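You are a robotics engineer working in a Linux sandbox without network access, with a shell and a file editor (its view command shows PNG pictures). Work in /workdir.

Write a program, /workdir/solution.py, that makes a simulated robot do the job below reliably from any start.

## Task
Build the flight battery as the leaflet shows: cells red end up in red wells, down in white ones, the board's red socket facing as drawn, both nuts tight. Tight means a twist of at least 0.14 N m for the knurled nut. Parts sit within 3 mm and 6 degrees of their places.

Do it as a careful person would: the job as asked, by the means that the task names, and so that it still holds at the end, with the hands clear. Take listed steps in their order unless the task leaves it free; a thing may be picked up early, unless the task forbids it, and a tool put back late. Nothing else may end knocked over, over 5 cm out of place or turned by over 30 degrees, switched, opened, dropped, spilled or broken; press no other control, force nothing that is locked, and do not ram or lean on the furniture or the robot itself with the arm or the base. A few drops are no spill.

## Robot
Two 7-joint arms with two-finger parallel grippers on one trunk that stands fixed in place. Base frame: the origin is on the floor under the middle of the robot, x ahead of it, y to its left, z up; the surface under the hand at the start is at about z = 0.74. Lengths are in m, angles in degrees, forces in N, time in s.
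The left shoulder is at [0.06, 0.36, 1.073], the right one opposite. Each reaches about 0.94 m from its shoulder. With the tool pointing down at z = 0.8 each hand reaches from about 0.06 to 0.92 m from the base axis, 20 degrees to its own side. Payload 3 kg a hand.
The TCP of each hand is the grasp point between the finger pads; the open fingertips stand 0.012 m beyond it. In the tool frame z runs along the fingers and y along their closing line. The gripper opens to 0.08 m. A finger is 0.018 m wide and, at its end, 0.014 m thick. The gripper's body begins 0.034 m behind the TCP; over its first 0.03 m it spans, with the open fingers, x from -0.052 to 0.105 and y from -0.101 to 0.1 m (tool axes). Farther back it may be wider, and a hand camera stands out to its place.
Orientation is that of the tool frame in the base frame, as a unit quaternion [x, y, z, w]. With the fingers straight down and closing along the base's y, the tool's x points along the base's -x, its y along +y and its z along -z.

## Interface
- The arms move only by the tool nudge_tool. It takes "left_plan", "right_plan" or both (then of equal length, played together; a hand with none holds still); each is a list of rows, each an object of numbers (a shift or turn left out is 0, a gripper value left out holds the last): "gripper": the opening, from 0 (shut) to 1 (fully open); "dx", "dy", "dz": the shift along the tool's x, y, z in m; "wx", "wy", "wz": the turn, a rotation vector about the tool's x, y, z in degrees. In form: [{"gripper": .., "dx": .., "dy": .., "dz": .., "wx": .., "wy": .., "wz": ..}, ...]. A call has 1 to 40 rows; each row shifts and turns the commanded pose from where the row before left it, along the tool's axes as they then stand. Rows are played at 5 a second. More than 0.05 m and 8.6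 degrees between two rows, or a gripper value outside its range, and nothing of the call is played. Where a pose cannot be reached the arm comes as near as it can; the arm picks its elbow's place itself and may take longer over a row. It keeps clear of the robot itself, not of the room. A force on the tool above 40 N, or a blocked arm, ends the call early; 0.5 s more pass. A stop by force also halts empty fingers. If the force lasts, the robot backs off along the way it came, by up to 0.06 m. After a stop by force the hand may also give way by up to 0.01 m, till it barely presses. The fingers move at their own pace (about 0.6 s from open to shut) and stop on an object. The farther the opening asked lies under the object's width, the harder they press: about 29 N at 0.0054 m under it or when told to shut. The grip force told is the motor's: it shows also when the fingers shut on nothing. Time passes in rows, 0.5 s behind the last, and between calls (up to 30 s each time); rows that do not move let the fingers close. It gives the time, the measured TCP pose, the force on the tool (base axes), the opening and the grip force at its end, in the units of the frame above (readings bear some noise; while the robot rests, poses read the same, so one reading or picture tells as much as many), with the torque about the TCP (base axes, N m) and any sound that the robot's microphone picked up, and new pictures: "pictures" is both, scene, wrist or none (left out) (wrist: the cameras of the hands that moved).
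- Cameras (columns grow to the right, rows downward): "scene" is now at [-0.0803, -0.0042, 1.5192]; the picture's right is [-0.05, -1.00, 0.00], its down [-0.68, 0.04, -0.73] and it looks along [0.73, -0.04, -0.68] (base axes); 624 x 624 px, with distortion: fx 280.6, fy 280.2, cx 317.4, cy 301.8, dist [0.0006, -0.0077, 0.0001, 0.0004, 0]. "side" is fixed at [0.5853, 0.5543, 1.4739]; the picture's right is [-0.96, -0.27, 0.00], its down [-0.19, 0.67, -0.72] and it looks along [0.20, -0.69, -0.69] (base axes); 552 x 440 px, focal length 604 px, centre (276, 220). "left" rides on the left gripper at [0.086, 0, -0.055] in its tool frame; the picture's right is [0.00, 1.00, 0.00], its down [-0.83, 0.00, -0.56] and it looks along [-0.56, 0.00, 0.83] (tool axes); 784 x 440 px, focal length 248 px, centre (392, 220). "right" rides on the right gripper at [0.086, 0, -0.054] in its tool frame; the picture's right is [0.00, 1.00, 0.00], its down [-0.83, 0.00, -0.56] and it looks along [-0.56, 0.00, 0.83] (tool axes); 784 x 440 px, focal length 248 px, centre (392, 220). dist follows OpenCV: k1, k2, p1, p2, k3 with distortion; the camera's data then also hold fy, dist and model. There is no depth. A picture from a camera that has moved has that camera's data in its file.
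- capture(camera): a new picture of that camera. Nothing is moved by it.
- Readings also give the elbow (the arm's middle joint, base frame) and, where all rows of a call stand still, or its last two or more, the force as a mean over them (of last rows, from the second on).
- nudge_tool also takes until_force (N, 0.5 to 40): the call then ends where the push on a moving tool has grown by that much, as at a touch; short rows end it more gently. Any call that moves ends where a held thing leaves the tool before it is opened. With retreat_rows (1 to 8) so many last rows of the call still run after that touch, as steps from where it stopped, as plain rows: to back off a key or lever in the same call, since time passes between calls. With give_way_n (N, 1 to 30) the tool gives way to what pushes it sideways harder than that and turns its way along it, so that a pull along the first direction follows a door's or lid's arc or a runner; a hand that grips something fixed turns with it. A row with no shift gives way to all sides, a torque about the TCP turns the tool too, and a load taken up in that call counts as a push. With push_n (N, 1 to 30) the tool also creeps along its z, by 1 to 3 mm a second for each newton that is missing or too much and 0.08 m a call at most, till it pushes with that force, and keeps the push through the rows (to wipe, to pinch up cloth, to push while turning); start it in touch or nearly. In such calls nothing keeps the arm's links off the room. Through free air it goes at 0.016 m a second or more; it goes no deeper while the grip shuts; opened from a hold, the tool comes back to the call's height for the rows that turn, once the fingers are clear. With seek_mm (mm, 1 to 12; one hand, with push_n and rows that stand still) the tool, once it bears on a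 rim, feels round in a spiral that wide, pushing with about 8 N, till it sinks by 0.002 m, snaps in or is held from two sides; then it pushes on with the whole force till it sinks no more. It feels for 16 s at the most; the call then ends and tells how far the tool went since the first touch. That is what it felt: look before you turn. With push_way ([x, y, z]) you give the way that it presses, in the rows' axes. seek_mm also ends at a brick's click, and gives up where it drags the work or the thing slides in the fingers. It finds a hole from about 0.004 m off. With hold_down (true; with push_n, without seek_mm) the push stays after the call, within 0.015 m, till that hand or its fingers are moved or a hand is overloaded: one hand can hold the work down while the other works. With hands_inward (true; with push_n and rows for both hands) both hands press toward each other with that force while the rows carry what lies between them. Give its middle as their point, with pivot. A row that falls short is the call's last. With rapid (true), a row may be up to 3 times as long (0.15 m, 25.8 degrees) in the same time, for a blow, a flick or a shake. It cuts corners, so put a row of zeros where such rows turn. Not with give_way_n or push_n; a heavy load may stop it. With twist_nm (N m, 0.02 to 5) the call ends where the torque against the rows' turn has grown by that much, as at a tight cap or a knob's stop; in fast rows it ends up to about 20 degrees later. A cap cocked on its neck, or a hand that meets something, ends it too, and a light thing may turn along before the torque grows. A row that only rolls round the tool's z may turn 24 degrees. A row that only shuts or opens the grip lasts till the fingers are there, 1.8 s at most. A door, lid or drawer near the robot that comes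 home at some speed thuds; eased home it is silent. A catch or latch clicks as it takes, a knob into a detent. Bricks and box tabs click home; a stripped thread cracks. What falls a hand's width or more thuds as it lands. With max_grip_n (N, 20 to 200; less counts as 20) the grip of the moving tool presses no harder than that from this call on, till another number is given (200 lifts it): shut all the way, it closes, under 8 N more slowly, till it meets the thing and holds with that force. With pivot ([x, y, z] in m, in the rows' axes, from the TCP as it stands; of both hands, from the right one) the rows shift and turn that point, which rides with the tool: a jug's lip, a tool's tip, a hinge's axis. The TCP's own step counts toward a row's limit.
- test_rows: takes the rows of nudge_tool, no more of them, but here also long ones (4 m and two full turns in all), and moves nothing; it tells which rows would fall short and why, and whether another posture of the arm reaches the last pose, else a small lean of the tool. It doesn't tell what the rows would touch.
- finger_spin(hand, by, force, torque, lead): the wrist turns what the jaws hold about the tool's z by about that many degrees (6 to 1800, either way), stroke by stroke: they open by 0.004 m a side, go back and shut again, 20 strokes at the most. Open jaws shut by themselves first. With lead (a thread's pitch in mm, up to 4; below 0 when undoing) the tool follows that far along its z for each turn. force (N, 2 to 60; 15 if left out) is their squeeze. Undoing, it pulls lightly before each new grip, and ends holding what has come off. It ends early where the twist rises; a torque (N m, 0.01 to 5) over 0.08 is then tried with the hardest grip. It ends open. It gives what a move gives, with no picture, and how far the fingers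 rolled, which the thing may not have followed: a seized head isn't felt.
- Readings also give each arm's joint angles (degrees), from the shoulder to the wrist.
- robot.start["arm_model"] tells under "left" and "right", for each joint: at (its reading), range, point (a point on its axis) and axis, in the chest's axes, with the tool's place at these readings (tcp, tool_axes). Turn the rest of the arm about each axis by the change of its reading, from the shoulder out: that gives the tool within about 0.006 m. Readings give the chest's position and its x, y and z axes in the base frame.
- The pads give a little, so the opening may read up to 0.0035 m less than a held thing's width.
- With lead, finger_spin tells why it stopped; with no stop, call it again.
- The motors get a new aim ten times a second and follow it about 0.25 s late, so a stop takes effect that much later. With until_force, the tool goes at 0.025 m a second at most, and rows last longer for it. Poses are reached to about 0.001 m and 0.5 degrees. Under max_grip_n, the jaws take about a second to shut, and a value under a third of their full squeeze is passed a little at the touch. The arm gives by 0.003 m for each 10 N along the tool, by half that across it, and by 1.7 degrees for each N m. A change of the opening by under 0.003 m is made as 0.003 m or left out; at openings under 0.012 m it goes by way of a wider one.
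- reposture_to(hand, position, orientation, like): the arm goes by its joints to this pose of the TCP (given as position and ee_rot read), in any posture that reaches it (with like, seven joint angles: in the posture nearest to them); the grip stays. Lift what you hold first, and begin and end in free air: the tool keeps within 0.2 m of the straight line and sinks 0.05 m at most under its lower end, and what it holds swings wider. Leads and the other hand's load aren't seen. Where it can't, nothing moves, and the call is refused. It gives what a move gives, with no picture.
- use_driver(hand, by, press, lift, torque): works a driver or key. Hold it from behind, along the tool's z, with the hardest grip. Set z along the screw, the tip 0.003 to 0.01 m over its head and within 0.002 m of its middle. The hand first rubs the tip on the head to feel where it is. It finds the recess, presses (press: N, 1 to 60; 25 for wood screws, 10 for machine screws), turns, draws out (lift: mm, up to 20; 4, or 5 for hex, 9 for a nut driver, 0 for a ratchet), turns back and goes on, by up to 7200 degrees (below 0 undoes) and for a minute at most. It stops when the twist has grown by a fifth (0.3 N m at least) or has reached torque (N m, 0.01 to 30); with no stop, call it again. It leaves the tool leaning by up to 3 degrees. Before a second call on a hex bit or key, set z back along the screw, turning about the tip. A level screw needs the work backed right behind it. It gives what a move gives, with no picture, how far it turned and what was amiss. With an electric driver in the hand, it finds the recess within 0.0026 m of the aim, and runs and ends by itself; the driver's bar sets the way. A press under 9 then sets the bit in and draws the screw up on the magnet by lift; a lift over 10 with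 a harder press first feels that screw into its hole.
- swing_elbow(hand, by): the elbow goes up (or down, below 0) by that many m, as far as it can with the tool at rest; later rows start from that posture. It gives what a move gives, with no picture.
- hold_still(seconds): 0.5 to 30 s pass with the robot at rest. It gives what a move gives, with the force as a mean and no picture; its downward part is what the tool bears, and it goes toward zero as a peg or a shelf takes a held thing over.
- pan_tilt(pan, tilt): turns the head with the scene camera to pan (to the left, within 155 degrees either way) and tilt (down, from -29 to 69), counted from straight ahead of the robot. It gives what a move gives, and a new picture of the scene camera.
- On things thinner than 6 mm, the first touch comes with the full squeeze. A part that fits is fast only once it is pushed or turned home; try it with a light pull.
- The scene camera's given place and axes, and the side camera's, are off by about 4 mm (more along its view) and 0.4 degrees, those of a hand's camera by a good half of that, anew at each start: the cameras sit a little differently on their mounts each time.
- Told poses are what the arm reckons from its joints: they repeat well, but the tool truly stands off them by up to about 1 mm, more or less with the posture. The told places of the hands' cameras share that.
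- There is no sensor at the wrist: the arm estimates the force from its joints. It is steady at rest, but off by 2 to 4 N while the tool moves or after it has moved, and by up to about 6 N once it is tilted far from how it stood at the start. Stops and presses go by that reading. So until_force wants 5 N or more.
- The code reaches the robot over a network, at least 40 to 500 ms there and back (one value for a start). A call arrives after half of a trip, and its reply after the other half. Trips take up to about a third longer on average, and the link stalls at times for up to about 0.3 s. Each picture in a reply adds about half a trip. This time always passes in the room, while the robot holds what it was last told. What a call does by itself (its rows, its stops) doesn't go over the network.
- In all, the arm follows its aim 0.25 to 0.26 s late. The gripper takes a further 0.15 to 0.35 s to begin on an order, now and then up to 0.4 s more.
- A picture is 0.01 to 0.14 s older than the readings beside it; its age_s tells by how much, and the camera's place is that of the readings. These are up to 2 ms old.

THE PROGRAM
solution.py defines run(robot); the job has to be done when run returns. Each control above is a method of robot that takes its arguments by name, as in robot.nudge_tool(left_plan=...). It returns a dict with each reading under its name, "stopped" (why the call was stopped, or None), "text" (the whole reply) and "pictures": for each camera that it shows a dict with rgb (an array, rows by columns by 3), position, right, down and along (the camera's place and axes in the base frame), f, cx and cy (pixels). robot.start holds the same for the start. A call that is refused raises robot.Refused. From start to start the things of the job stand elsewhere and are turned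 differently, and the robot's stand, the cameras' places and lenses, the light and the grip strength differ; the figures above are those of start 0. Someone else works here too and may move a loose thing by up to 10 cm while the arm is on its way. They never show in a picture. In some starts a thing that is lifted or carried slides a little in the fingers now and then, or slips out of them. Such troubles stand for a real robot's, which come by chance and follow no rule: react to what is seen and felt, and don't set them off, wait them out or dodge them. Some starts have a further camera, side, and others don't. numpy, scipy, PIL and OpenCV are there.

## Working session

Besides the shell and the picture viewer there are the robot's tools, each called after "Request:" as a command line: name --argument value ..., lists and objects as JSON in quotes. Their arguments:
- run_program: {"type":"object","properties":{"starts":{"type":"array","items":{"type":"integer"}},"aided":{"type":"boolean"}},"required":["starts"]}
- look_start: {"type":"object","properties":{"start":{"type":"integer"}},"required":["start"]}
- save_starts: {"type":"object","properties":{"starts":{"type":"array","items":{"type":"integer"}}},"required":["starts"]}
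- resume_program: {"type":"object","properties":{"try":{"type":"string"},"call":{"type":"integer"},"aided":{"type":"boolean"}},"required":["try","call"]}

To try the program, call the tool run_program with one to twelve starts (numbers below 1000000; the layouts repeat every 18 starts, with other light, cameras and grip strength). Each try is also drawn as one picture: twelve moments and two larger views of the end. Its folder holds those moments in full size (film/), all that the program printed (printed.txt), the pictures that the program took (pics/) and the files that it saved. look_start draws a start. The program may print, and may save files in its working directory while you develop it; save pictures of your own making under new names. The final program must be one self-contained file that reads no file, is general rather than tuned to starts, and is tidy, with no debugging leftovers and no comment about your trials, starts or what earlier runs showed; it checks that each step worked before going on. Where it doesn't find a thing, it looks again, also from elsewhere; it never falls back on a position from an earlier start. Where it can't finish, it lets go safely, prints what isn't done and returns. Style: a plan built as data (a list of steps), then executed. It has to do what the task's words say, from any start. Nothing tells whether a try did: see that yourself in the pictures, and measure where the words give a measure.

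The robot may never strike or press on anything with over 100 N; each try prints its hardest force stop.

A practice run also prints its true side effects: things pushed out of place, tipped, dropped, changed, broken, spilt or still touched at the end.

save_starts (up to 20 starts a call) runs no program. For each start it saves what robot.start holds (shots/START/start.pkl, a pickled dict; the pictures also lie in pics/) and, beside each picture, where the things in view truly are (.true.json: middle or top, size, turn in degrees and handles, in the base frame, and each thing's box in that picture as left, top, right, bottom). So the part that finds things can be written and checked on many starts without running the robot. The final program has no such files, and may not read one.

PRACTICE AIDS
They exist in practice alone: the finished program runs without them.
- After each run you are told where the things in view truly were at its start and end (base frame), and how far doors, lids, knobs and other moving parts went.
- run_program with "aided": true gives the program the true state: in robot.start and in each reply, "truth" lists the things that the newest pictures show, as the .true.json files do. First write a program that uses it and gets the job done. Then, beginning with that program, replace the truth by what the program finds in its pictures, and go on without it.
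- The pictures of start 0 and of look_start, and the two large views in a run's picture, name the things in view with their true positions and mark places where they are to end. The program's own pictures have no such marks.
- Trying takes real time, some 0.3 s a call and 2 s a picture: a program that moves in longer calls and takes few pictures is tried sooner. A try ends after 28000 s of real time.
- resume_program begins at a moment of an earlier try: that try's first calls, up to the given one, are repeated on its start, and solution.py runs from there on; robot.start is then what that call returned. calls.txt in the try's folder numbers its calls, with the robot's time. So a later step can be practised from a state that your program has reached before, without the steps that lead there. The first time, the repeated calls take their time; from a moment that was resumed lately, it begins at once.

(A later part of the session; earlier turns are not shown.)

Request:
run_program --starts '[120,123,131,132,133,134,135,136,137,138,139,140]' --aided true

```text
start 120: the program ran to its end; ended at 799 s after 356 calls; force stops 0; side effects: none; picture: runs/037_start120/film.png
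truly, at the start (base frame, m): pack base middle [0.603, -0.043, 0.78], turned -93.0 degrees; flight cell middle [0.663, 0.146, 0.776], turned -66.0 degrees; flight cell middle [0.679, 0.107, 0.776], turned -16.0 degrees; flight cell middle [0.701, 0.163, 0.776], turned 34.0 degrees; flight cell middle [0.718, 0.124, 0.776], turned 84.0 degrees; flight cell middle [0.739, 0.18, 0.776], turned 134.0 degrees; flight cell middle [0.756, 0.141, 0.776], turned -176.0 degrees; cell spacer middle [0.842, -0.338, 0.746], turned -89.0 degrees; contact board middle [0.782, -0.087, 0.748], turned -81.0 degrees; knurled nut middle [0.589, -0.287, 0.746], turned -150.0 degrees; knurled nut middle [0.674, -0.291, 0.746], turned 126.0 degrees; cell holder middle [0.709, 0.144, 0.748], turned -66.0 degrees; receiver middle [0.72, -0.525, 0.767], turned -90.0 degrees; card holder middle [0.72, -0.525, 0.747], turned -90.0 degrees
truly, at the end (base frame, m): pack base middle [0.631, -0.007, 0.78], turned -89.0 degrees; flight cell middle [0.613, 0.017, 0.777], turned -51.0 degrees; flight cell middle [0.648, 0.017, 0.777], turned -45.0 degrees; flight cell middle [0.614, -0.032, 0.777], turned -39.0 degrees; flight cell middle [0.649, -0.007, 0.777], turned 13.0 degrees; flight cell middle [0.614, -0.007, 0.777], turned 104.0 degrees; flight cell middle [0.649, -0.031, 0.777], turned -153.0 degrees; cell spacer middle [0.631, -0.007, 0.805], turned -88.0 degrees; contact board middle [0.631, -0.007, 0.82], turned -88.0 degrees; knurled nut middle [0.63, 0.041, 0.82], turned -168.0 degrees; knurled nut middle [0.633, -0.055, 0.819], turned 111.0 degrees; receiver middle [0.72, -0.525, 0.767], turned -90.0 degrees; card holder middle [0.72, -0.525, 0.747], turned -90.0 degrees;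 timer cover middle [0.725, -0.7, 0.78], turned -90.0 degrees
356 The flight battery is built.

start 123: the program ran to its end; ended at 893 s after 375 calls; force stops 0; side effects: none; picture: runs/037_start123/film.png
truly, at the start (base frame, m): 
truly, at the end (base frame, m): pack base middle [0.63, 0.072, 0.78], turned 92.0 degrees; flight cell middle [0.646, 0.097, 0.777], turned -123.0 degrees; flight cell middle [0.647, 0.073, 0.777], turned -75.0 degrees; flight cell middle [0.648, 0.049, 0.777], turned -40.0 degrees; flight cell middle [0.612, 0.072, 0.777], turned 13.0 degrees; flight cell middle [0.613, 0.048, 0.777], turned 75.0 degrees; flight cell middle [0.612, 0.096, 0.777], turned -123.0 degrees; cell spacer middle [0.629, 0.072, 0.806], turned -88.0 degrees; contact board middle [0.63, 0.072, 0.82], turned 92.0 degrees; knurled nut middle [0.628, 0.12, 0.82], turned -88.0 degrees; knurled nut middle [0.631, 0.024, 0.82], turned -86.0 degrees; receiver middle [0.72, -0.425, 0.767], turned -90.0 degrees; timer cover middle [0.725, -0.6, 0.78], turned -90.0 degrees; card holder middle [0.72, -0.425, 0.747], turned -90.0 degrees; cell holder middle [0.739, 0.214, 0.748], turned -97.0 degrees
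98 spacer: the fingers met something on their way to the spacer
375 The flight battery is built.

start 131: the program ran to its end; ended at 835 s after 381 calls; force stops 0; side effects: none; picture: runs/037_start131/film.png
truly, at the start (base frame, m): pack base middle [0.814, 0.15, 0.78], turned 12.0 degrees; flight cell middle [0.758, 0.33, 0.776], turned -78.0 degrees; flight cell middle [0.767, 0.289, 0.776], turned -28.0 degrees; flight cell middle [0.799, 0.339, 0.776], turned 22.0 degrees; flight cell middle [0.808, 0.298, 0.776], turned 72.0 degrees; flight cell middle [0.84, 0.347, 0.776], turned 122.0 degrees; flight cell middle [0.849, 0.306, 0.776], turned 172.0 degrees; cell spacer middle [0.606, 0.167, 0.746], turned 178.0 degrees; contact board middle [0.716, -0.091, 0.748], turned -92.0 degrees; knurled nut middle [0.616, -0.022, 0.746], turned -167.0 degrees; knurled nut middle [0.709, -0.003, 0.746], turned 145.0 degrees; receiver middle [0.72, -0.325, 0.767], turned -90.0 degrees; card holder middle [0.72, -0.325, 0.747], turned -90.0 degrees; cell holder middle [0.804, 0.318, 0.748], turned -78.0 degrees; timer cover middle [0.725, -0.5, 0.78], turned -90.0 degrees
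truly, at the end (base frame, m): pack base middle [0.723, 0.117, 0.78], turned 87.0 degrees; flight cell middle [0.739, 0.092, 0.777], turned -142.0 degrees; flight cell middle [0.741, 0.116, 0.777], turned -76.0 degrees; flight cell middle [0.742, 0.14, 0.777], turned 49.0 degrees; flight cell middle [0.706, 0.118, 0.777], turned 8.0 degrees; flight cell middle [0.704, 0.094, 0.777], turned 75.0 degrees; flight cell middle [0.707, 0.142, 0.777], turned -142.0 degrees; cell spacer middle [0.723, 0.117, 0.805], turned 87.0 degrees; contact board middle [0.723, 0.117, 0.82], turned 87.0 degrees; knurled nut middle [0.726, 0.165, 0.819], turned 78.0 degrees; knurled nut middle [0.72, 0.069, 0.82], turned 52.0 degrees; timer cover middle [0.725, -0.5, 0.78], turned -90.0 degrees; receiver middle [0.72, -0.325, 0.767], turned -90.0 degrees; card holder middle [0.72, -0.325, 0.747], turned -90.0 degrees; cell holder middle [0.804, 0.318, 0.748], turned -78.0 degrees; lap timer leaflet middle [1.014, -0.5, 0.873], turned -90.0 degrees
90 cell red end down in the well at (24, 17.5): the right hand can't put the cell in as it holds it
381 The flight battery is built.

start 132: the program ran to its end; ended at 814 s after 390 calls; force stops 0; side effects: none; picture: runs/037_start132/film.png
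truly, at the start (base frame, m): 
truly, at the end (base frame, m): pack base middle [0.736, -0.035, 0.78], turned 77.0 degrees; flight cell middle [0.748, -0.062, 0.777], turned -154.0 degrees; flight cell middle [0.753, -0.039, 0.777], turned -88.0 degrees; flight cell middle [0.724, -0.008, 0.777], turned 13.0 degrees; flight cell middle [0.719, -0.032, 0.777], turned -1.0 degrees; flight cell middle [0.714, -0.055, 0.777], turned 46.0 degrees; flight cell middle [0.758, -0.016, 0.777], turned 96.0 degrees; cell spacer middle [0.736, -0.035, 0.805], turned -102.0 degrees; contact board middle [0.736, -0.036, 0.82], turned 78.0 degrees; knurled nut middle [0.725, -0.082, 0.82], turned 144.0 degrees; knurled nut middle [0.747, 0.012, 0.82], turned 154.0 degrees; receiver middle [0.72, -0.425, 0.767], turned -90.0 degrees; timer cover middle [0.725, -0.6, 0.78], turned -90.0 degrees; card holder middle [0.72, -0.425, 0.747], turned -90.0 degrees; cell holder middle [0.681, 0.202, 0.748], turned -95.0 degrees
131 screw nut 1 on: the base has moved
390 The flight battery is built.

start 133: the program ran to its end; ended at 803 s after 357 calls; force stops 0; side effects: none; picture: runs/037_start133/film.png
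truly, at the start (base frame, m): 
truly, at the end (base frame, m): pack base middle [0.719, 0.001, 0.78], turned -109.0 degrees; flight cell middle [0.71, 0.029, 0.777], turned -156.0 degrees; flight cell middle [0.703, 0.006, 0.777], turned -61.0 degrees; flight cell middle [0.728, -0.027, 0.777], turned -10.0 degrees; flight cell middle [0.695, -0.017, 0.777], turned 83.0 degrees; flight cell middle [0.744, 0.018, 0.777], turned 43.0 degrees; flight cell middle [0.736, -0.005, 0.777], turned 123.0 degrees; cell spacer middle [0.719, 0.001, 0.805], turned 72.0 degrees; contact board middle [0.719, 0.001, 0.82], turned -108.0 degrees; knurled nut middle [0.735, 0.046, 0.82], turned -65.0 degrees; knurled nut middle [0.704, -0.045, 0.819], turned -21.0 degrees; receiver middle [0.72, -0.475, 0.767], turned -90.0 degrees; card holder middle [0.72, -0.475, 0.747], turned -90.0 degrees; timer cover middle [0.725, -0.65, 0.78], turned -90.0 degrees; cell holder middle [0.655, 0.157, 0.748], turned -78.0 degrees
357 The flight battery is built.

start 134: the program ran to its end; ended at 777 s after 360 calls; force stops 0; side effects: none; picture: runs/037_start134/film.png
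truly, at the start (base frame, m): 
truly, at the end (base frame, m): pack base middle [0.637, 0.005, 0.78], turned 83.0 degrees; flight cell middle [0.652, -0.021, 0.777], turned -148.0 degrees; flight cell middle [0.655, 0.003, 0.777], turned -68.0 degrees; flight cell middle [0.623, 0.031, 0.777], turned 16.0 degrees; flight cell middle [0.657, 0.027, 0.777], turned 3.0 degrees; flight cell middle [0.617, -0.017, 0.777], turned 52.0 degrees; flight cell middle [0.62, 0.007, 0.777], turned 131.0 degrees; cell spacer middle [0.637, 0.005, 0.805], turned 83.0 degrees; contact board middle [0.637, 0.005, 0.82], turned 83.0 degrees; knurled nut middle [0.631, -0.043, 0.82], turned -82.0 degrees; knurled nut middle [0.643, 0.053, 0.819], turned -170.0 degrees; receiver middle [0.72, -0.425, 0.767], turned -90.0 degrees; timer cover middle [0.725, -0.6, 0.78], turned -90.0 degrees; card holder middle [0.72, -0.425, 0.747], turned -90.0 degrees; cell holder middle [0.72, 0.26, 0.748], turned -82.0 degrees
360 The flight battery is built.

start 135: the program ran to its end; ended at 863 s after 392 calls; force stops 0; side effects: none; picture: runs/037_start135/film.png
truly, at the start (base frame, m): 
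truly, at the end (base frame, m): pack base middle [0.615, 0.003, 0.78], turned -104.0 degrees; flight cell middle [0.604, 0.03, 0.777], turned -149.0 degrees; flight cell middle [0.638, 0.022, 0.777], turned -68.0 degrees; flight cell middle [0.592, -0.016, 0.777], turned -48.0 degrees; flight cell middle [0.632, -0.001, 0.777], turned -13.0 degrees; flight cell middle [0.598, 0.007, 0.777], turned 81.0 degrees; flight cell middle [0.626, -0.025, 0.777], turned -161.0 degrees; cell spacer middle [0.615, 0.003, 0.805], turned 75.0 degrees; contact board middle [0.616, 0.003, 0.82], turned -105.0 degrees; knurled nut middle [0.627, 0.049, 0.82], turned -52.0 degrees; knurled nut middle [0.603, -0.044, 0.82], turned 128.0 degrees; receiver middle [0.72, -0.475, 0.767], turned -90.0 degrees; card holder middle [0.72, -0.475, 0.747], turned -90.0 degrees; timer cover middle [0.725, -0.65, 0.78], turned -90.0 degrees
144 screw nut 1 on: the base is not where it was
392 The flight battery is built.

start 136: the program ran to its end; ended at 806 s after 372 calls; force stops 0; side effects: none; picture: runs/037_start136/film.png
truly, at the start (base frame, m): pack base middle [0.783, 0.119, 0.78], turned -75.0 degrees; flight cell middle [0.587, 0.289, 0.772], turned -53.0 degrees; flight cell middle [0.723, 0.272, 0.776], turned -71.0 degrees; flight cell middle [0.78, 0.286, 0.776], turned -21.0 degrees; flight cell middle [0.759, 0.25, 0.776], turned 29.0 degrees; flight cell middle [0.816, 0.265, 0.776], turned 79.0 degrees; flight cell middle [0.795, 0.229, 0.776], turned 129.0 degrees; cell spacer middle [0.763, -0.038, 0.746], turned -22.0 degrees; contact board middle [0.647, -0.198, 0.748], turned 172.0 degrees; knurled nut middle [0.632, -0.031, 0.746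], turned -101.0 degrees; knurled nut middle [0.651, 0.166, 0.746], turned -7.0 degrees; cell holder middle [0.77, 0.268, 0.748], turned -121.0 degrees; receiver middle [0.72, -0.325, 0.767], turned -90.0 degrees; card holder middle [0.72, -0.325, 0.747], turned -90.0 degrees
truly, at the end (base frame, m): pack base middle [0.677, 0.047, 0.78], turned -123.0 degrees; flight cell middle [0.675, 0.077, 0.777], turned -112.0 degrees; flight cell middle [0.704, 0.058, 0.777], turned -134.0 degrees; flight cell middle [0.691, 0.038, 0.777], turned -156.0 degrees; flight cell middle [0.679, 0.018, 0.777], turned -31.0 degrees; flight cell middle [0.662, 0.057, 0.777], turned 1.0 degrees; flight cell middle [0.649, 0.037, 0.777], turned 81.0 degrees; cell spacer middle [0.677, 0.048, 0.805], turned -122.0 degrees; contact board middle [0.677, 0.048, 0.82], turned -122.0 degrees; knurled nut middle [0.651, 0.007, 0.819], turned -143.0 degrees; knurled nut middle [0.703, 0.088, 0.82], turned 16.0 degrees; timer cover middle [0.725, -0.5, 0.78], turned -90.0 degrees; receiver middle [0.72, -0.325, 0.767], turned -90.0 degrees; card holder middle [0.72, -0.325, 0.747], turned -90.0 degrees; cell holder middle [0.77, 0.268, 0.748], turned -121.0 degrees; lap timer leaflet middle [1.014, -0.5, 0.873], turned -90.0 degrees
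119 screw nut 1 on: the fingers missed the nut
372 The flight battery is built.

start 137: the program ran to its end; ended at 985 s after 410 calls; force stops 0; side effects: none; picture: runs/037_start137/film.png
truly, at the start (base frame, m): 
truly, at the end (base frame, m): pack base middle [0.631, 0.128, 0.78], turned -83.0 degrees; flight cell middle [0.611, 0.149, 0.777], turned -126.0 degrees; flight cell middle [0.614, 0.125, 0.777], turned -62.0 degrees; flight cell middle [0.617, 0.101, 0.777], turned 63.0 degrees; flight cell middle [0.648, 0.13, 0.777], turned -5.0 degrees; flight cell middle [0.645, 0.154, 0.777], turned 86.0 degrees; flight cell middle [0.652, 0.106, 0.777], turned -51.0 degrees; cell spacer middle [0.631, 0.128, 0.805], turned -82.0 degrees; contact board middle [0.631, 0.128, 0.82], turned -82.0 degrees; knurled nut middle [0.625, 0.175, 0.82], turned -137.0 degrees; knurled nut middle [0.637, 0.08, 0.819], turned -135.0 degrees; timer cover middle [0.725, -0.5, 0.78], turned -90.0 degrees; receiver middle [0.72, -0.325, 0.767], turned -90.0 degrees; card holder middle [0.72, -0.325, 0.747], turned -90.0 degrees; lap timer leaflet middle [1.014, -0.5, 0.873], turned -90.0 degrees
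33 cell red end up in the well at (24, -17.5): the cell slipped out of the left hand
410 The flight battery is built.

start 138: the program ran to its end; ended at 756 s after 365 calls; force stops 0; side effects: none; picture: runs/037_start138/film.png
truly, at the start (base frame, m): pack base middle [0.603, -0.043, 0.78], turned -93.0 degrees; flight cell middle [0.663, 0.146, 0.776], turned -66.0 degrees; flight cell middle [0.679, 0.107, 0.776], turned -16.0 degrees; flight cell middle [0.701, 0.163, 0.776], turned 34.0 degrees; flight cell middle [0.718, 0.124, 0.776], turned 84.0 degrees; flight cell middle [0.739, 0.18, 0.776], turned 134.0 degrees; flight cell middle [0.756, 0.141, 0.776], turned -176.0 degrees; cell spacer middle [0.842, -0.338, 0.746], turned -89.0 degrees; contact board middle [0.782, -0.087, 0.748], turned -81.0 degrees; knurled nut middle [0.589, -0.287, 0.746], turned -150.0 degrees; knurled nut middle [0.674, -0.291, 0.746], turned 126.0 degrees; cell holder middle [0.709, 0.144, 0.748], turned -66.0 degrees; receiver middle [0.72, -0.525, 0.767], turned -90.0 degrees
truly, at the end (base frame, m): pack base middle [0.635, -0.014, 0.78], turned -95.0 degrees; flight cell middle [0.651, -0.04, 0.777], turned 92.0 degrees; flight cell middle [0.655, 0.008, 0.777], turned -36.0 degrees; flight cell middle [0.653, -0.016, 0.777], turned -45.0 degrees; flight cell middle [0.62, 0.011, 0.777], turned 96.0 degrees; flight cell middle [0.618, -0.013, 0.777], turned 99.0 degrees; flight cell middle [0.616, -0.037, 0.777], turned 149.0 degrees; cell spacer middle [0.635, -0.014, 0.806], turned -95.0 degrees; contact board middle [0.635, -0.014, 0.82], turned -95.0 degrees; knurled nut middle [0.631, -0.062, 0.82], turned -135.0 degrees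; knurled nut middle [0.639, 0.034, 0.82], turned 63.0 degrees; receiver middle [0.72, -0.525, 0.767], turned -90.0 degrees; card holder middle [0.72, -0.525, 0.747], turned -90.0 degrees; timer cover middle [0.725, -0.7, 0.78], turned -90.0 degrees
365 The flight battery is built.

start 139: the program ran to its end; ended at 821 s after 385 calls; force stops 0; side effects: none; picture: runs/037_start139/film.png
truly, at the start (base frame, m): 
truly, at the end (base frame, m): pack base middle [0.716, -0.083, 0.78], turned 104.0 degrees; flight cell middle [0.739, -0.102, 0.777], turned -126.0 degrees; flight cell middle [0.733, -0.079, 0.777], turned -44.0 degrees; flight cell middle [0.727, -0.055, 0.777], turned -13.0 degrees; flight cell middle [0.694, -0.064, 0.777], turned 107.0 degrees; flight cell middle [0.705, -0.11, 0.777], turned 103.0 degrees; flight cell middle [0.699, -0.087, 0.777], turned 153.0 degrees; cell spacer middle [0.716, -0.083, 0.805], turned -76.0 degrees; contact board middle [0.716, -0.083, 0.82], turned 104.0 degrees; knurled nut middle [0.705, -0.036, 0.82], turned 164.0 degrees; knurled nut middle [0.728, -0.129, 0.82], turned 58.0 degrees; receiver middle [0.72, -0.475, 0.767], turned -90.0 degrees; card holder middle [0.72, -0.475, 0.747], turned -90.0 degrees; timer cover middle [0.725, -0.65, 0.78], turned -90.0 degrees; cell holder middle [0.726, 0.205, 0.748], turned -80.0 degrees
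44 cell red end up in the well at (0, 17.5): the cell slipped out of the left hand
385 The flight battery is built.

start 140: the program ran to its end; ended at 869 s after 423 calls; force stops 0; side effects: none; picture: runs/037_start140/film.png
truly, at the start (base frame, m): 
truly, at the end (base frame, m): pack base middle [0.625, -0.018, 0.78], turned -85.0 degrees; flight cell middle [0.645, -0.04, 0.777], turned -7.0 degrees; flight cell middle [0.64, 0.008, 0.777], turned -71.0 degrees; flight cell middle [0.61, -0.043, 0.777], turned -50.0 degrees; flight cell middle [0.605, 0.004, 0.777], turned 15.0 degrees; flight cell middle [0.608, -0.019, 0.777], turned 50.0 degrees; flight cell middle [0.642, -0.016, 0.777], turned 129.0 degrees; cell spacer middle [0.625, -0.018, 0.806], turned -85.0 degrees; contact board middle [0.624, -0.018, 0.82], turned -85.0 degrees; knurled nut middle [0.629, -0.066, 0.82], turned -82.0 degrees; knurled nut middle [0.621, 0.03, 0.82], turned 93.0 degrees; receiver middle [0.72, -0.525, 0.767], turned -90.0 degrees; card holder middle [0.72, -0.525, 0.747], turned -90.0 degrees; timer cover middle [0.725, -0.7, 0.78], turned -90.0 degrees
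80 cell red end down in the well at (24, 17.5): the cell slipped out of the left hand
141 board: the board slipped out of the right hand
207 screw nut 2 on: the fingers missed the nut
423 The flight battery is built.
```

```bash
cd /workdir; ls; ls runs 2>/dev/null | tail -5; wc -l src/*; cd dev; python3 t35.py 037 2>&1 | head -150
```

```text
dev
pics
runs
shots
solution.py
src
start0
view
037_start136
037_start137
037_start138
037_start139
037_start140
   91 src/a_geometry.py
  214 src/b_models.py
  331 src/c_vision.py
  264 src/d_bench.py
  116 src/e_arms.py
  265 src/f_planning.py
  422 src/g_job.py
   63 src/h_plan.py
 1766 total
start120 l long 1886/1890 total 2204 64. 65. 57. 67. 64. 0. 1. 0.
start120 r long 1892/1890 total 2214 65. 64. 62. 58. 35. 30. 5. 3. 0.
start123 l long 1891/1890 total 2159 65. 65. 64. 48. 17. 3. 2. 3. 1.
start123 r long 1893/1890 total 2242 64. 64. 63. 65. 64. 27. 2. 0.
start131 l long 1885/1890 total 2254 64. 62. 63. 64. 50. 34. 22. 9. 1.
start131 r long 1892/1890 total 2216 64. 63. 65. 63. 64. 1. 1. 3.
start132 l long 1891/1890 total 2167 63. 63. 51. 62. 30. 0. 0. 0. 7.
start132 r long 1870/1890 total 2329 65. 64. 64. 64. 64. 64. 41. 21. 7. 4. 1. 0. 0.
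start133 l long 1883/1890 total 2214 64. 64. 64. 65. 64. 6. 3. 1.
start133 r long 1894/1890 total 2286 64. 65. 64. 63. 59. 40. 29. 6. 2.
start134 l long 1888/1890 total 2271 65. 64. 64. 61. 63. 39. 17. 6. 4.
start134 r long 1890/1890 total 2214 64. 64. 65. 64. 62. 2. 2. 1.
start135 l long 1877/1890 total 2327 65. 64. 64. 64. 65. 64. 42. 13. 4. 2. 1. 1. 1.
start135 r long 1893/1890 total 2160 64. 54. 64. 41. 36. 8. 0. 0. 0.
start136 l long 1888/1890 total 2208 64. 65. 61. 65. 62. 0. 1. 2.
start136 r long 1895/1890 total 2232 64. 64. 62. 64. 41. 30. 8. 3. 1.
start137 l long 1891/1890 total 2211 64. 65. 65. 62. 64. 0. 0. 0.
start137 r long 1886/1890 total 2211 66. 64. 54. 64. 41. 26. 5. 1. 1. 1. 1. 1.
start138 l long 1894/1890 total 2257 64. 63. 65. 63. 65. 30. 12. 1.
start138 r long 1887/1890 total 2175 64. 64. 62. 64. 25. 6. 1. 1. 1.
start139 l long 1896/1890 total 2200 58. 64. 64. 49. 36. 23. 5. 1. 3. 1.
start139 r long 1902/1890 total 2223 64. 64. 64. 64. 64. 1. 0. 0.
start140 l long 1897/1890 total 2243 65. 63. 65. 64. 65. 20. 3. 1.
start140 r long 1890/1890 total 2145 64. 64. 64. 40. 19. 1. 0. 1. 2.
```

```bash
cd /workdir; cat src/g_job.py src/h_plan.py
```

```text
# --------------------------------------------------------------------- job

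SURVEYS = (((0.53, 0.20, 1.08, -10), (0.70, 0.18, 1.08, -5), (0.58, 0.32, 1.07, 0)),
           ((0.50, 0.14, 1.05, 5), (0.62, 0.15, 1.06, 10), (0.72, 0.30, 1.07, 5)))
TOUCH = 7.0         # newtons
AIMS = ((0, 0), (0, 0), (1.1, 0), (-1.1, 0), (0, 1.1), (0, -1.1), (2.2, 0), (-2.2, 0))     # millimetres
THREAD_PITCH = 0.0007
LONG_STROKE, SHORT_STROKE = 270, 64
RUN_DOWN = 7        # long strokes; they leave a nut just above the board
SEATING_TURN, FULL_TURN = 2200, 2400    # from the start of a nut's thread: to the board, and beyond tight
MOST_STROKES = 40   # short ones in one attempt
TIGHT_GRIP = 40     # newtons; the pads slip on a nut before its thread can strip
TWIST = 0.16        # newton metres that a tight nut has to withstand


def roll_rows(degrees, lead=THREAD_PITCH):
    count = int(abs(degrees) / 23) + 1
    return [{"wz": degrees / count, "dz": lead * degrees / count / 360}] * count


class Job:
    """The actions that the plan is made of."""

    def __init__(self, robot):
        self.arms, self.bench = Arms(robot), Bench()
        self.held = dict.fromkeys(HANDS)
        self.strokes = dict.fromkeys(STUDS, 0)  # the long strokes begun on each nut
        self.turned = dict.fromkeys(STUDS, 0)   # how far each nut is known to have been turned

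    # ---- moving

    def move(self, hand, *way, stride=0.04, opening=None, **options):
        """Goes through the poses of the way; with until_force, tells whether a touch ended it."""
        rows = self.arms.rows(hand, way, min(stride, 0.016) if self.held[hand] else stride)
        if opening is not None:
            rows[0] |= jaws(opening)
        stopped = self.arms.play({hand: rows}, **options)
        self.check_hold(hand)
        if stopped and "until_force" not in options:
            raise Setback(f"the {hand} arm was stopped: {self.arms.reply['stopped']}")
        tool = self.arms.tool(hand)
        if not stopped and (distance(tool, way[-1]) > 0.005 or angle_between(tool, way[-1]) > 4):
            if tool[2, 3] > HOVER + 0.06:
                self.arms.unwind(hand, downward((0.52, 0.25 * SIDE[hand], 1.08)))
            raise Setback(f"the {hand} arm fell short")
        return stopped

    def feel(self, hand, goal, what):
        """Goes gently to a goal where nothing should be in the way."""
        start = self.arms.tool(hand)
        if self.move(hand, goal, stride=0.005, until_force=TOUCH + 2):
            self.move(hand, start, stride=0.01)
            raise Setback(f"the fingers met something on their way to the {what}")

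    def check_hold(self, hand):
        part = self.held[hand]
        if part and "left the tool" in (self.arms.reply["stopped"] or ""):
            self.arms.play({hand: [STILL] * 5})
        if part and self.arms.opening(hand) < min(grip.width for grip in part.rest.grips) * MM / 2:
            self.held[hand] = None
            raise Setback(f"the {part.name} slipped out of the {hand} hand")

    def set_jaws(self, hand, opening):
        self.arms.play({hand: [jaws(opening)]})

    def shut_on(self, hand, width, what, **options):
        """Shuts the jaws, and opens them again if there is nothing of that width between them."""
        opening = self.arms.opening(hand)
        self.arms.play({hand: [jaws(0)]}, **options)
        if abs(self.arms.opening(hand) - width * MM) > 0.003:
            self.set_jaws(hand, min(opening, FULL_OPENING))
            raise Setback(f"the fingers missed the {what}")

    def travel(self, hand, goal, opening=None, **options):
        """Goes up, across and down to the goal, clear of all that is known."""
        width = max(opening or 0, self.arms.opening(hand))
        way = route(self.bench, hand, self.arms.tool(hand), goal, width, self.held[hand])
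        if way is None:
            raise Setback(f"no clear way for the {hand} hand")
        if opening is not None:
            self.move(hand, way.pop(0))
        self.move(hand, *way, opening=opening, **options)

    def rise(self, hand, **options):
        tool = self.arms.tool(hand)
        self.move(hand, lifted(tool, max(HOVER, tool[2, 3] + 0.035)), stride=0.015, **options)

    def park(self, hand):
        goal = parking(self.bench, hand)
        if distance(self.arms.tool(hand), goal) > 0.02:
            self.travel(hand, goal)
        if self.arms.twisted(hand):
            self.arms.unwind(hand, goal)

    # ---- looking

    def view(self, hand):
        view, part = self.arms.view(hand), self.held[hand]
        return view.behind([(part.solids, view.tool @ part.pose)]) if part else view

    def look_around(self, stops):
        views = []
        for x, y, z, pitch in stops:
            goals = {hand: downward((x, y * SIDE[hand], z), 0, pitch) for hand in HANDS}
            plans = {hand: self.arms.rows(hand, [lifted(self.arms.tool(hand), z), goals[hand]]) for hand in HANDS}
            for rows in plans.values():
                rows[-1] |= jaws(FULL_OPENING)
            if self.arms.play({hand: rows + [STILL] * 2 for hand, rows in plans.items()}, look=True):
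                raise Setback(f"the arms were stopped: {self.arms.reply['stopped']}")
            self.arms.calibrate()
            views += [self.arms.view(hand) for hand in HANDS]
        return views

    def survey(self):
        """Finds all parts, from further places if one is missing."""
        views = []
        for stops in SURVEYS:
            views += self.look_around(stops)
            self.bench.read(views)
            if not self.bench.missing():
                break
        self.stand_clear()
        if not self.bench.named("base"):
            raise Setback("the base is nowhere to be seen")
        self.bench.mapped = self.bench.mapped or not self.bench.missing()

    def locate(self, part, hand):
        """Corrects the pose of a resting part by the hand's latest picture."""
        seen, was = self.bench.look_for(part, self.view(hand)), part.pose
        if seen.quality < SEEN:
            raise Setback(f"the {part.name} is not where it was")
        same_rest = seen.rest is part.rest
        part.rest, part.pose, part.askew = seen.rest, seen.pose, seen.askew
        if distance(was, part.pose) > 0.015 or not same_rest:
            raise Setback(f"the {part.name} has moved")

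    def measure(self, hand):
        """Corrects how the held part sits in the hand by the latest picture."""
        view, part = self.arms.view(hand), self.held[hand]

        def fitted(slide, spread):
            axes = np.abs(part.pose[:3, :3].T)
            return fit([view], part.solids, view.tool @ shift(z=slide * MM) @ part.pose,
                       (*axes @ spread[:3], *axes @ spread[3:]), self.bench.things(), NEAR_REACHES)

        result = fitted(0, (1, 0.3, 0.4, 0.4, 0.7, 1.5))
        if result.quality < 0.8:
            slid = best_of(fitted(slide, (3, 0.5, 3, 1.5, 4, 2)) for slide in (0, 4, 8, 12, -4))
            sunk = apply(inverse(view.tool), slid.pose[:3, 3])[2] - part.pose[2, 3] > 2.5 * MM
            if slid.quality > result.quality + 0.08 and (sunk or result.quality < 0.6):
                result = slid
        if result.quality < 0.4:
            raise Setback(f"the {part.name} has shifted in the {hand} hand")
        part.pose = inverse(view.tool) @ result.pose

    # ---- handling

    def choose(self, parts, place, turns):
        """The best grasp of one of the parts, first of all of one that has fallen onto the pack."""
        fallen = [part for part in parts if self.bench.on_pack(part.pose)]
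        for some in (fallen, [part for part in parts if part not in fallen]):
            if grasp := best_grasp(self.bench, some, place, turns):
                return grasp
        self.bench.tried += [part.pose for part in parts]
        raise Setback("there is no such part that can be taken")

    def approach(self, grasp):
        self.park(other(grasp.hand))
        self.travel(grasp.hand, grasp.poised, grasp.grip.opening * MM, look=True)
        self.locate(grasp.part, grasp.hand)

    def pick(self, name, place, turns):
        """Takes a part of this name in a way that suits the place where it is to go; gives the grasp."""
        grasp = self.choose(self.bench.named(name), place, turns)
        if grasp.part.askew:
            self.approach(grasp)
            grasp = self.choose([grasp.part], place, turns)
        hand, part = grasp.hand, grasp.part
        self.bench.tried.append(grasp.tool)
        self.approach(grasp)
        self.move(hand, grasp.poised)
        self.feel(hand, grasp.tool, part.name)
        self.shut_on(hand, grasp.grip.width, part.name)
        self.bench.parts.remove(part)
        self.take(hand, part, grasp.tool)
        return grasp

    def take(self, hand, part, tool):
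        """Notes a part as held; the fingers have drawn it to their middle along their closing line."""
        now = self.arms.tool(hand)
        part.pose = shift(y=-apply(inverse(now), tool[:3, 3])[1]) @ inverse(now) @ part.pose
        self.held[hand], part.askew = part, False

    def release(self, hand):
        """Lets go; gives the part, with its pose in the base frame."""
        part, self.held[hand] = self.held[hand], None
        part.pose = self.arms.tool(hand) @ part.pose
        self.set_jaws(hand, min(self.arms.opening(hand) + 0.0045, FULL_OPENING))
        return part

    def lower(self, hand):
        """Lowers the held part till it touches, and leaves it there."""
        tool = self.arms.tool(hand)
        self.move(hand, raised(tool, TABLE - tool[2, 3]), stride=0.004, until_force=TOUCH)
        self.bench.parts.append(self.release(hand))
        self.rise(hand)

    def set_down(self, hand, places, turns):
        """Puts the held part on the table, in the first of the places that the hand can serve."""
        part, obstacles = self.held[hand], self.bench.obstacles()
        for place in places:
            cost, final = best_placing(hand, part, part.pose, self.arms.opening(hand), raised(place, 0.006),
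                                       turns, obstacles)
            if cost < np.inf:
                self.travel(hand, raised(final @ inverse(part.pose), 0.02))
                self.lower(hand)
                return
        raise Setback(f"no room to set the {part.name} down")

    def put_aside(self, hand):
        """Puts the held part down where there is room, the way up that is easiest; failing that, where it is."""
        part = self.held[hand]
        if part.rest is ON_RIM:     # it is let go aslant, and falls flat
            part.pose = part.pose @ turn("y", -21)
        if part is not self.bench.pack:
            part.rest, _ = nearest_rest(part.name, turn("y", 180) @ part.pose)
        places = [place for _, place in free_places(self.bench, part, (90,))]
        try:
            self.set_down(hand, places[:60], (0, 180) if part.rest.period else ALL_ROUND[::2])
        except Setback:
            if not self.held[hand]:
                raise
            self.lower(hand)

    def hand_over(self, giver):
        """Passes the held cell to the other hand, which takes it by its free end."""
        taker, cell = other(giver), self.held[giver]
        poses = handover_poses(self.bench, giver, cell.pose)
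        if poses is None:
            raise Setback("no room to turn the cell over")
        giving, taking = poses
        self.travel(giver, downward(giving[:3, 3]))     # leaning over at arm's length would flip the wrist
        self.travel(giver, giving, look=True)
        self.measure(giver)
        frame = self.arms.tool(giver) @ cell.pose
        free_end = np.sign(cell.pose[:3, 2] @ cell.pose[:3, 3])
        taking[:3, 3] = apply(frame, (0, 0, free_end * (CELL_END - 7) * MM))
        self.travel(taker, taking @ shift(z=-0.07), 0.04)
        self.check_hold(giver)
        self.feel(taker, taking, "cell")
        self.shut_on(taker, CELL_WIDTH, "cell")
        self.held[giver], cell.pose = None, frame
        self.take(taker, cell, taking)
        self.set_jaws(giver, 0.04)
        self.move(giver, self.arms.tool(giver) @ shift(z=-0.07), stride=0.02)
        self.park(giver)
        return taker

    def insert(self, hand, seat):
        """Lowers the held part onto its seat, aiming by the hand's camera."""
        part, pack = self.held[hand], self.bench.pack
        cost, final = best_placing(hand, part, part.pose, self.arms.opening(hand), pack.pose @ seat.place,
                                   seat.turns, self.bench.obstacles())
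        if cost == np.inf:
            raise Setback(f"the {hand} hand can't put the {part.name} in as it holds it")
        place = inverse(pack.pose) @ final

        def above(height, aim=(0, 0)):
            tool = raised(pack.pose @ place @ inverse(part.pose), height * MM)
            return pose(turn("z", heading(tool[:3, 1]) - 90)[:3, :2] @ aim * MM) @ tool

        def look_again():
            self.measure(hand)
            self.locate(pack, hand)

        over_studs = STUD_TOP + 14 - lowest(part.solids, place) / MM
        self.travel(hand, above(over_studs), look=True)
        look_again()
        self.move(hand, above(over_studs))
        for aim in AIMS:
            self.move(hand, above(seat.entry + 6), stride=0.005, until_force=TOUCH + 2, look=True)
            look_again()
            self.move(hand, above(seat.entry + 3, aim), above(-3, aim), stride=0.003, until_force=TOUCH)
            # A nut is not lifted again: once it has found the thread, it would take the pack along.
            if seat.thread or self.arms.tool(hand)[2, 3] < above(seat.entry / 3)[2, 3]:
                return
        raise Setback(f"the {part.name} doesn't go home")

    def seated(self, hand, seat):
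        """Whether the hand's latest picture shows the seat's part in its place; notes it either way."""
        bench = self.bench
        bench.fill(seat)
        try:
            self.locate(bench.pack, hand)
        finally:
            bench.fill(seat, False)
        place, others = bench.pack.pose @ seat.place, bench.things(*bench.named(seat.name))
        seen = best_of(fit([self.view(hand)], seat.model, raised(place, -depth * MM), (0.6, 0.6, 1, 1, 1, 1), others)
                       for depth in np.arange(0, seat.thread + 1, 2))
        x, y, z = (seen.pose - place)[:3, 3] / MM
        if seen.quality < SEEN or seen.count < 12 or np.hypot(x, y) > 2.5 or not -seat.thread - 2 < z < 2:
            return False
        bench.parts = [part for part in bench.parts if part is bench.pack or distance(part.pose, place) > 0.01]
        bench.fill(seat)
        return True

    def inspect(self, seat):
        """Looks whether a part has come to sit on the seat."""
        spot = apply(self.bench.pack.pose, (*seat.place[:2, 3], (STUD_TOP + 45) * MM))
        hand = "left" if spot[1] > 0 else "right"
        self.park(other(hand))
        self.travel(hand, downward(spot), 0.06, look=True)
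        return self.seated(hand, seat)

    # ---- the steps

    def set_up_base(self):
        """Moves the base to where both hands can work on it."""
        base, spot = self.bench.pack, work_spot(self.bench)
        if spot is None:
            raise Setback("no room to work on the base")
        if spot is not base.pose:
            hand = self.pick("base", spot, (0, 180)).hand
            self.set_down(hand, [spot], (0, 180))
            self.move(hand, raised(self.arms.tool(hand), 0.02), look=True)
            self.locate(base, hand)

    def mount(self, seat):
        """Fetches a part and puts it on its seat, unless it has got there in an earlier attempt."""
        if self.bench.tried and self.inspect(seat):
            return
        grasp = self.pick(seat.name, self.bench.pack.pose @ seat.place, seat.turns)
        hand = grasp.hand
        if grasp.grip.makeshift:
            raise Setback(f"the {seat.name} has to be set down and taken anew")
        while seat.name == "cell" and handovers_needed(self.held[hand].pose, seat.place):
            hand = self.hand_over(hand)
        self.insert(hand, seat)
        self.release(hand)
        self.rise(hand, look=True)
        if not self.seated(hand, seat):
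            raise Setback(f"the {seat.name} is not in its place")

    def screw_on(self, seat):
        """Puts a nut on its stud and turns it down in long strokes, while it still runs freely."""
        self.mount(seat)
        pack, stud = self.bench.pack, round(seat.place[0, 3] / MM)
        hand, _ = nut_turner(pack.pose, stud)

        def start(height=0.0):
            yaw = unwound_yaw(hand, apply(pack.pose, seat.place[:3, 3])) + 135
            return raised(over_nut(pack.pose, stud, yaw), height)

        self.park(other(hand))
        self.travel(hand, start(0.035), 0.03, look=True)
        self.locate(pack, hand)
        self.move(hand, start(0.035))
        self.feel(hand, start(0.002), "nut")
        while self.strokes[stud] < RUN_DOWN:
            self.move(hand, start(0.002), start())
            self.shut_on(hand, NUT_WIDTH, "nut")
            self.strokes[stud] += 1
            self.arms.play({hand: [*roll_rows(LONG_STROKE), STILL, jaws(0.03), *roll_rows(-LONG_STROKE, 0)]}, look=True)
            self.locate(pack, hand)
            self.turned[stud] += LONG_STROKE
        self.rise(hand)

    def turn_nut(self, stud, least, tests):
        """Turns a nut at least so far, and on until it withstands so many tests of its tightness in a row.

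        The other hand holds the pack by the other nut.
        """
        pack = self.bench.pack
        turner, _ = nut_turner(pack.pose, stud)
        self.park(turner)
        for hand, x, pitch, twist in ((other(turner), -stud, -45, 180), (turner, stud, 0, 32)):
            def goal(height=0.0):
                return raised(over_nut(pack.pose, x, nut_turner(pack.pose, stud)[1] + twist, pitch), height)

            self.travel(hand, goal(0.035), 0.034, look=True)
            self.locate(pack, hand)
            self.move(hand, goal(0.035))
            self.feel(hand, goal(), "nut")
            self.shut_on(hand, NUT_WIDTH, "nut", max_grip_n=TIGHT_GRIP)
        start = self.arms.tool(turner)

        def stroke(rows, **options):
            stopped = self.arms.play({turner: rows}, **options)
            angle = rotation_between(start, self.arms.tool(turner))[2]
            self.arms.play({turner: [jaws(0.03), *roll_rows(-angle, 0), STILL]})
            self.move(turner, start)
            self.shut_on(turner, NUT_WIDTH, "nut")
            return stopped

        for _ in range(MOST_STROKES):
            stroke(roll_rows(SHORT_STROKE))
            self.turned[stud] += SHORT_STROKE
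            if self.turned[stud] >= least and all(stroke([{"wz": 3.0}] * 8, twist_nm=TWIST) for _ in range(tests)):
                break
        else:
            raise Setback("the nut doesn't come tight")
        for hand in (turner, other(turner)):
            self.set_jaws(hand, 0.034)
            self.rise(hand)
            self.park(hand)

    def stand_clear(self):
        for hand in HANDS:
            self.park(hand)

    def let_go(self):
        """Frees both hands, setting down what they carry, and takes them out of the way."""
        for hand in sorted(HANDS, key=lambda hand: self.held[hand] is not None):
            if self.held[hand]:
                self.put_aside(hand)
            elif self.arms.tool(hand)[2, 3] < 1.0:
                self.set_jaws(hand, min(self.arms.opening(hand) + 0.006, FULL_OPENING))
                tool = self.arms.tool(hand)
                self.move(hand, tool @ shift(z=-0.05) if tool[2, 2] > -0.3 else raised(tool, 0.035), stride=0.015)
            self.park(hand)


# -------------------------------------------------------------------- plan

@dataclass(frozen=True)
class Step:
    name: str
    action: object
    arguments: tuple = ()


def cell_step(x, y):
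    way_up = "up" if WELLS[x, y] == "red" else "down"
    place = shift(x * MM, y * MM, (WELL_FLOOR + CELL_END) * MM) @ turn("x", 0 if way_up == "up" else 180)
    return Step(f"cell red end {way_up} in the well at ({x:g}, {y:g})", Job.mount,
                (Seat("cell", place, (0, 180), WELL_TOP - WELL_FLOOR),))


def nut_step(number, stud):
    place = shift(stud * MM, 0, THREAD_START * MM)
    seat = Seat("nut", place, (0, 90, 180, 270), STUD_TOP - THREAD_START, THREAD_START - NUT_SEAT)
    return Step(f"screw nut {number} on", Job.screw_on, (seat,))


PLAN = [
    Step("find the parts", Job.survey),
    Step("set up the base", Job.set_up_base),
    *(cell_step(*well) for colour in ("red", "white") for well in WELLS if WELLS[well] == colour),
    Step("spacer", Job.mount, (Seat("spacer", shift(z=SPACER_SEAT * MM), (0, 180), STUD_TOP - SPACER_SEAT),)),
    Step("board", Job.mount, (Seat("board", shift(z=BOARD_SEAT * MM), (0,), STUD_TOP - BOARD_SEAT),)),
    *(nut_step(number, stud) for number, stud in enumerate(STUDS, 1)),
    Step("turn nut 1 down to the board", Job.turn_nut, (STUDS[0], SEATING_TURN, 0)),
    Step("tighten nut 2", Job.turn_nut, (STUDS[1], FULL_TURN, 3)),
    Step("tighten nut 1", Job.turn_nut, (STUDS[0], FULL_TURN, 3)),
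    Step("hands clear", Job.stand_clear),
]
ATTEMPTS = 10


def carry_out(job, step):
    """Does a step; after a setback it frees the hands, looks at the table anew and tries again."""
    job.bench.tried = []
    for attempt in range(ATTEMPTS):
        try:
            if attempt:
                job.let_go()
                job.survey()
            step.action(job, *step.arguments)
            return True
        except (Setback, job.arms.robot.Refused) as trouble:
            print(f"{step.name}: {trouble}")
    return False


def run(robot):
    job = Job(robot)
    for number, step in enumerate(PLAN):
        if not carry_out(job, step):
            with contextlib.suppress(Setback, robot.Refused):
                job.let_go()
            print("Not done:", "; ".join(step.name for step in PLAN[number:]))
            return
    print("The flight battery is built.")
```

```bash
cd /workdir/dev; cat t35.py; cat t62.py; python3 t62.py 037 | head -80; grep -il crack ../runs/037*/*.txt
```

```text
"""per nut: true turn in the run-down and in each short stroke"""
import pickle,glob,sys,numpy as np
for d in sorted(sum((glob.glob('/workdir/runs/%s*'%a) for a in sys.argv[1:]),[])):
    L=pickle.load(open(d+'/log.pkl','rb'))
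    if 'truth' not in L[0]: continue
    def rel(e,c):
        n=min([t for t in e['truth'] if t['name']=='knurled nut'],key=lambda t:np.linalg.norm(np.array(t['centre'])-c)); b=[t for t in e['truth'] if t['name']=='pack base']
        return n['yaw']-(b[0]['yaw'] if b else 0)
    S={'left':[],'right':[]}
    for i,e in enumerate(L):
        for h in S:
            rows=e['args'].get(h+'_plan',[])
            if rows and set(rows[0])=={'wz','dz'} and rows[0]['wz']>0:
                cmd=sum(r.get('wz',0) for r in rows if r.get('wz',0)>0); c=np.array(e[h+'_position'])
                try: S[h].append((cmd,(rel(L[i-1],c)-rel(e,c)+40)%360-40,'twist_nm' in e['args'],bool(e['stopped'])))
                except Exception: pass
    for h,s in S.items():
        if s: print(d.split('_')[-1],h[0],'long %4.0f/%4.0f'%(sum(t for c,t,_,_ in s if c>100),sum(c for c,t,_,_ in s if c>100)),'total %4.0f'%sum(t for c,t,_,_ in s),' '.join('%.0f%s'%(t,'*' if st else '' if tw else '.') for c,t,tw,st in s if c<100))
import pickle,numpy as np,sys,glob
sys.path.insert(0,'/workdir')
from solution import pose,Rotation,HANDS,other,rotation_between,apply,inverse
for d in sorted(sum((glob.glob('/workdir/runs/%s*'%a) for a in sys.argv[1:]),[])):
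  L=pickle.load(open(d+'/log.pkl','rb'))
  T=lambda e,h: pose(e[h+'_position'],Rotation.from_quat(e[h+'_ee_rot']).as_matrix())
  for h in HANDS:
    S=[];tests=''
    for i,e in enumerate(L):
        a=e['args']; p=a.get(h+'_plan')
        if p and len(p) in (3,8) and set(p[0])<= {'wz','dz'} and p[0].get('wz',0)>2 and len(a)<=3:
            ang=rotation_between(T(L[i-1],h),T(e,h))[2]
            if len(p)==3: S.append((e[h+'_wrist_torque'][2],ang,e[h+'_grasp_force']))
            else: tests+=' %.0f'%ang if e['stopped'] else ' -'
    S=np.array(S)
    if len(S): print(d.split('_')[-1],h[0],'N %.0f'%S[:,2].mean(),'free %.2f tight %.2f'%(S[:2,0].mean(),S[7:,0].mean()),'tests',tests[:90])
start120 l N 26 free 0.02 tight -0.07 tests  1 3 2
start120 r N 26 free 0.00 tight -0.07 tests  3 5 0 1 0 1
start123 l N 30 free -0.05 tight 0.13 tests  4 1 14 15 1 9
start123 r N 30 free -0.12 tight 0.07 tests  15 12 13
start131 l N 35 free -0.03 tight 0.18 tests  21 0 2 1 1 1
start131 r N 35 free -0.17 tight 0.04 tests  6 13 2
start132 l N 43 free 0.16 tight 0.33 tests  2 2 5 3 11 8
start132 r N 43 free 0.07 tight 0.39 tests  1 1 1
start133 l N 43 free 0.02 tight 0.17 tests  10 1 4
start133 r N 43 free -0.07 tight -0.10 tests  0 0 0 0 1 1
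start134 l N 37 free -0.10 tight 0.14 tests  14 13 12 2 1 15
start134 r N 37 free 0.03 tight 0.01 tests  1 1 1
start135 l N 41 free 0.07 tight 0.10 tests  1 2 1
start135 r N 41 free -0.09 tight -0.14 tests  0 1 1 1 0 1
start136 l N 27 free 0.16 tight 0.21 tests  19 1 19
start136 r N 27 free 0.12 tight 0.10 tests  0 1 0 1 0 1
start137 l N 26 free 0.08 tight -0.08 tests  0 1 1
start137 r N 26 free 0.09 tight 0.17 tests  - 3 1 1 1 1 - 1 - 1 1 1
start138 l N 42 free 0.04 tight 0.11 tests  2 2 1
start138 r N 42 free 0.11 tight 0.32 tests  1 1 1 1 0 1
start139 l N 23 free -0.08 tight 0.15 tests  - 23 2 1 1 1 1
start139 r N 23 free 0.03 tight 0.49 tests  1 1 2
start140 l N 26 free 0.03 tight 0.21 tests  1 2 15
start140 r N 26 free -0.10 tight 0.06 tests  10 2 10 12 11 5
```

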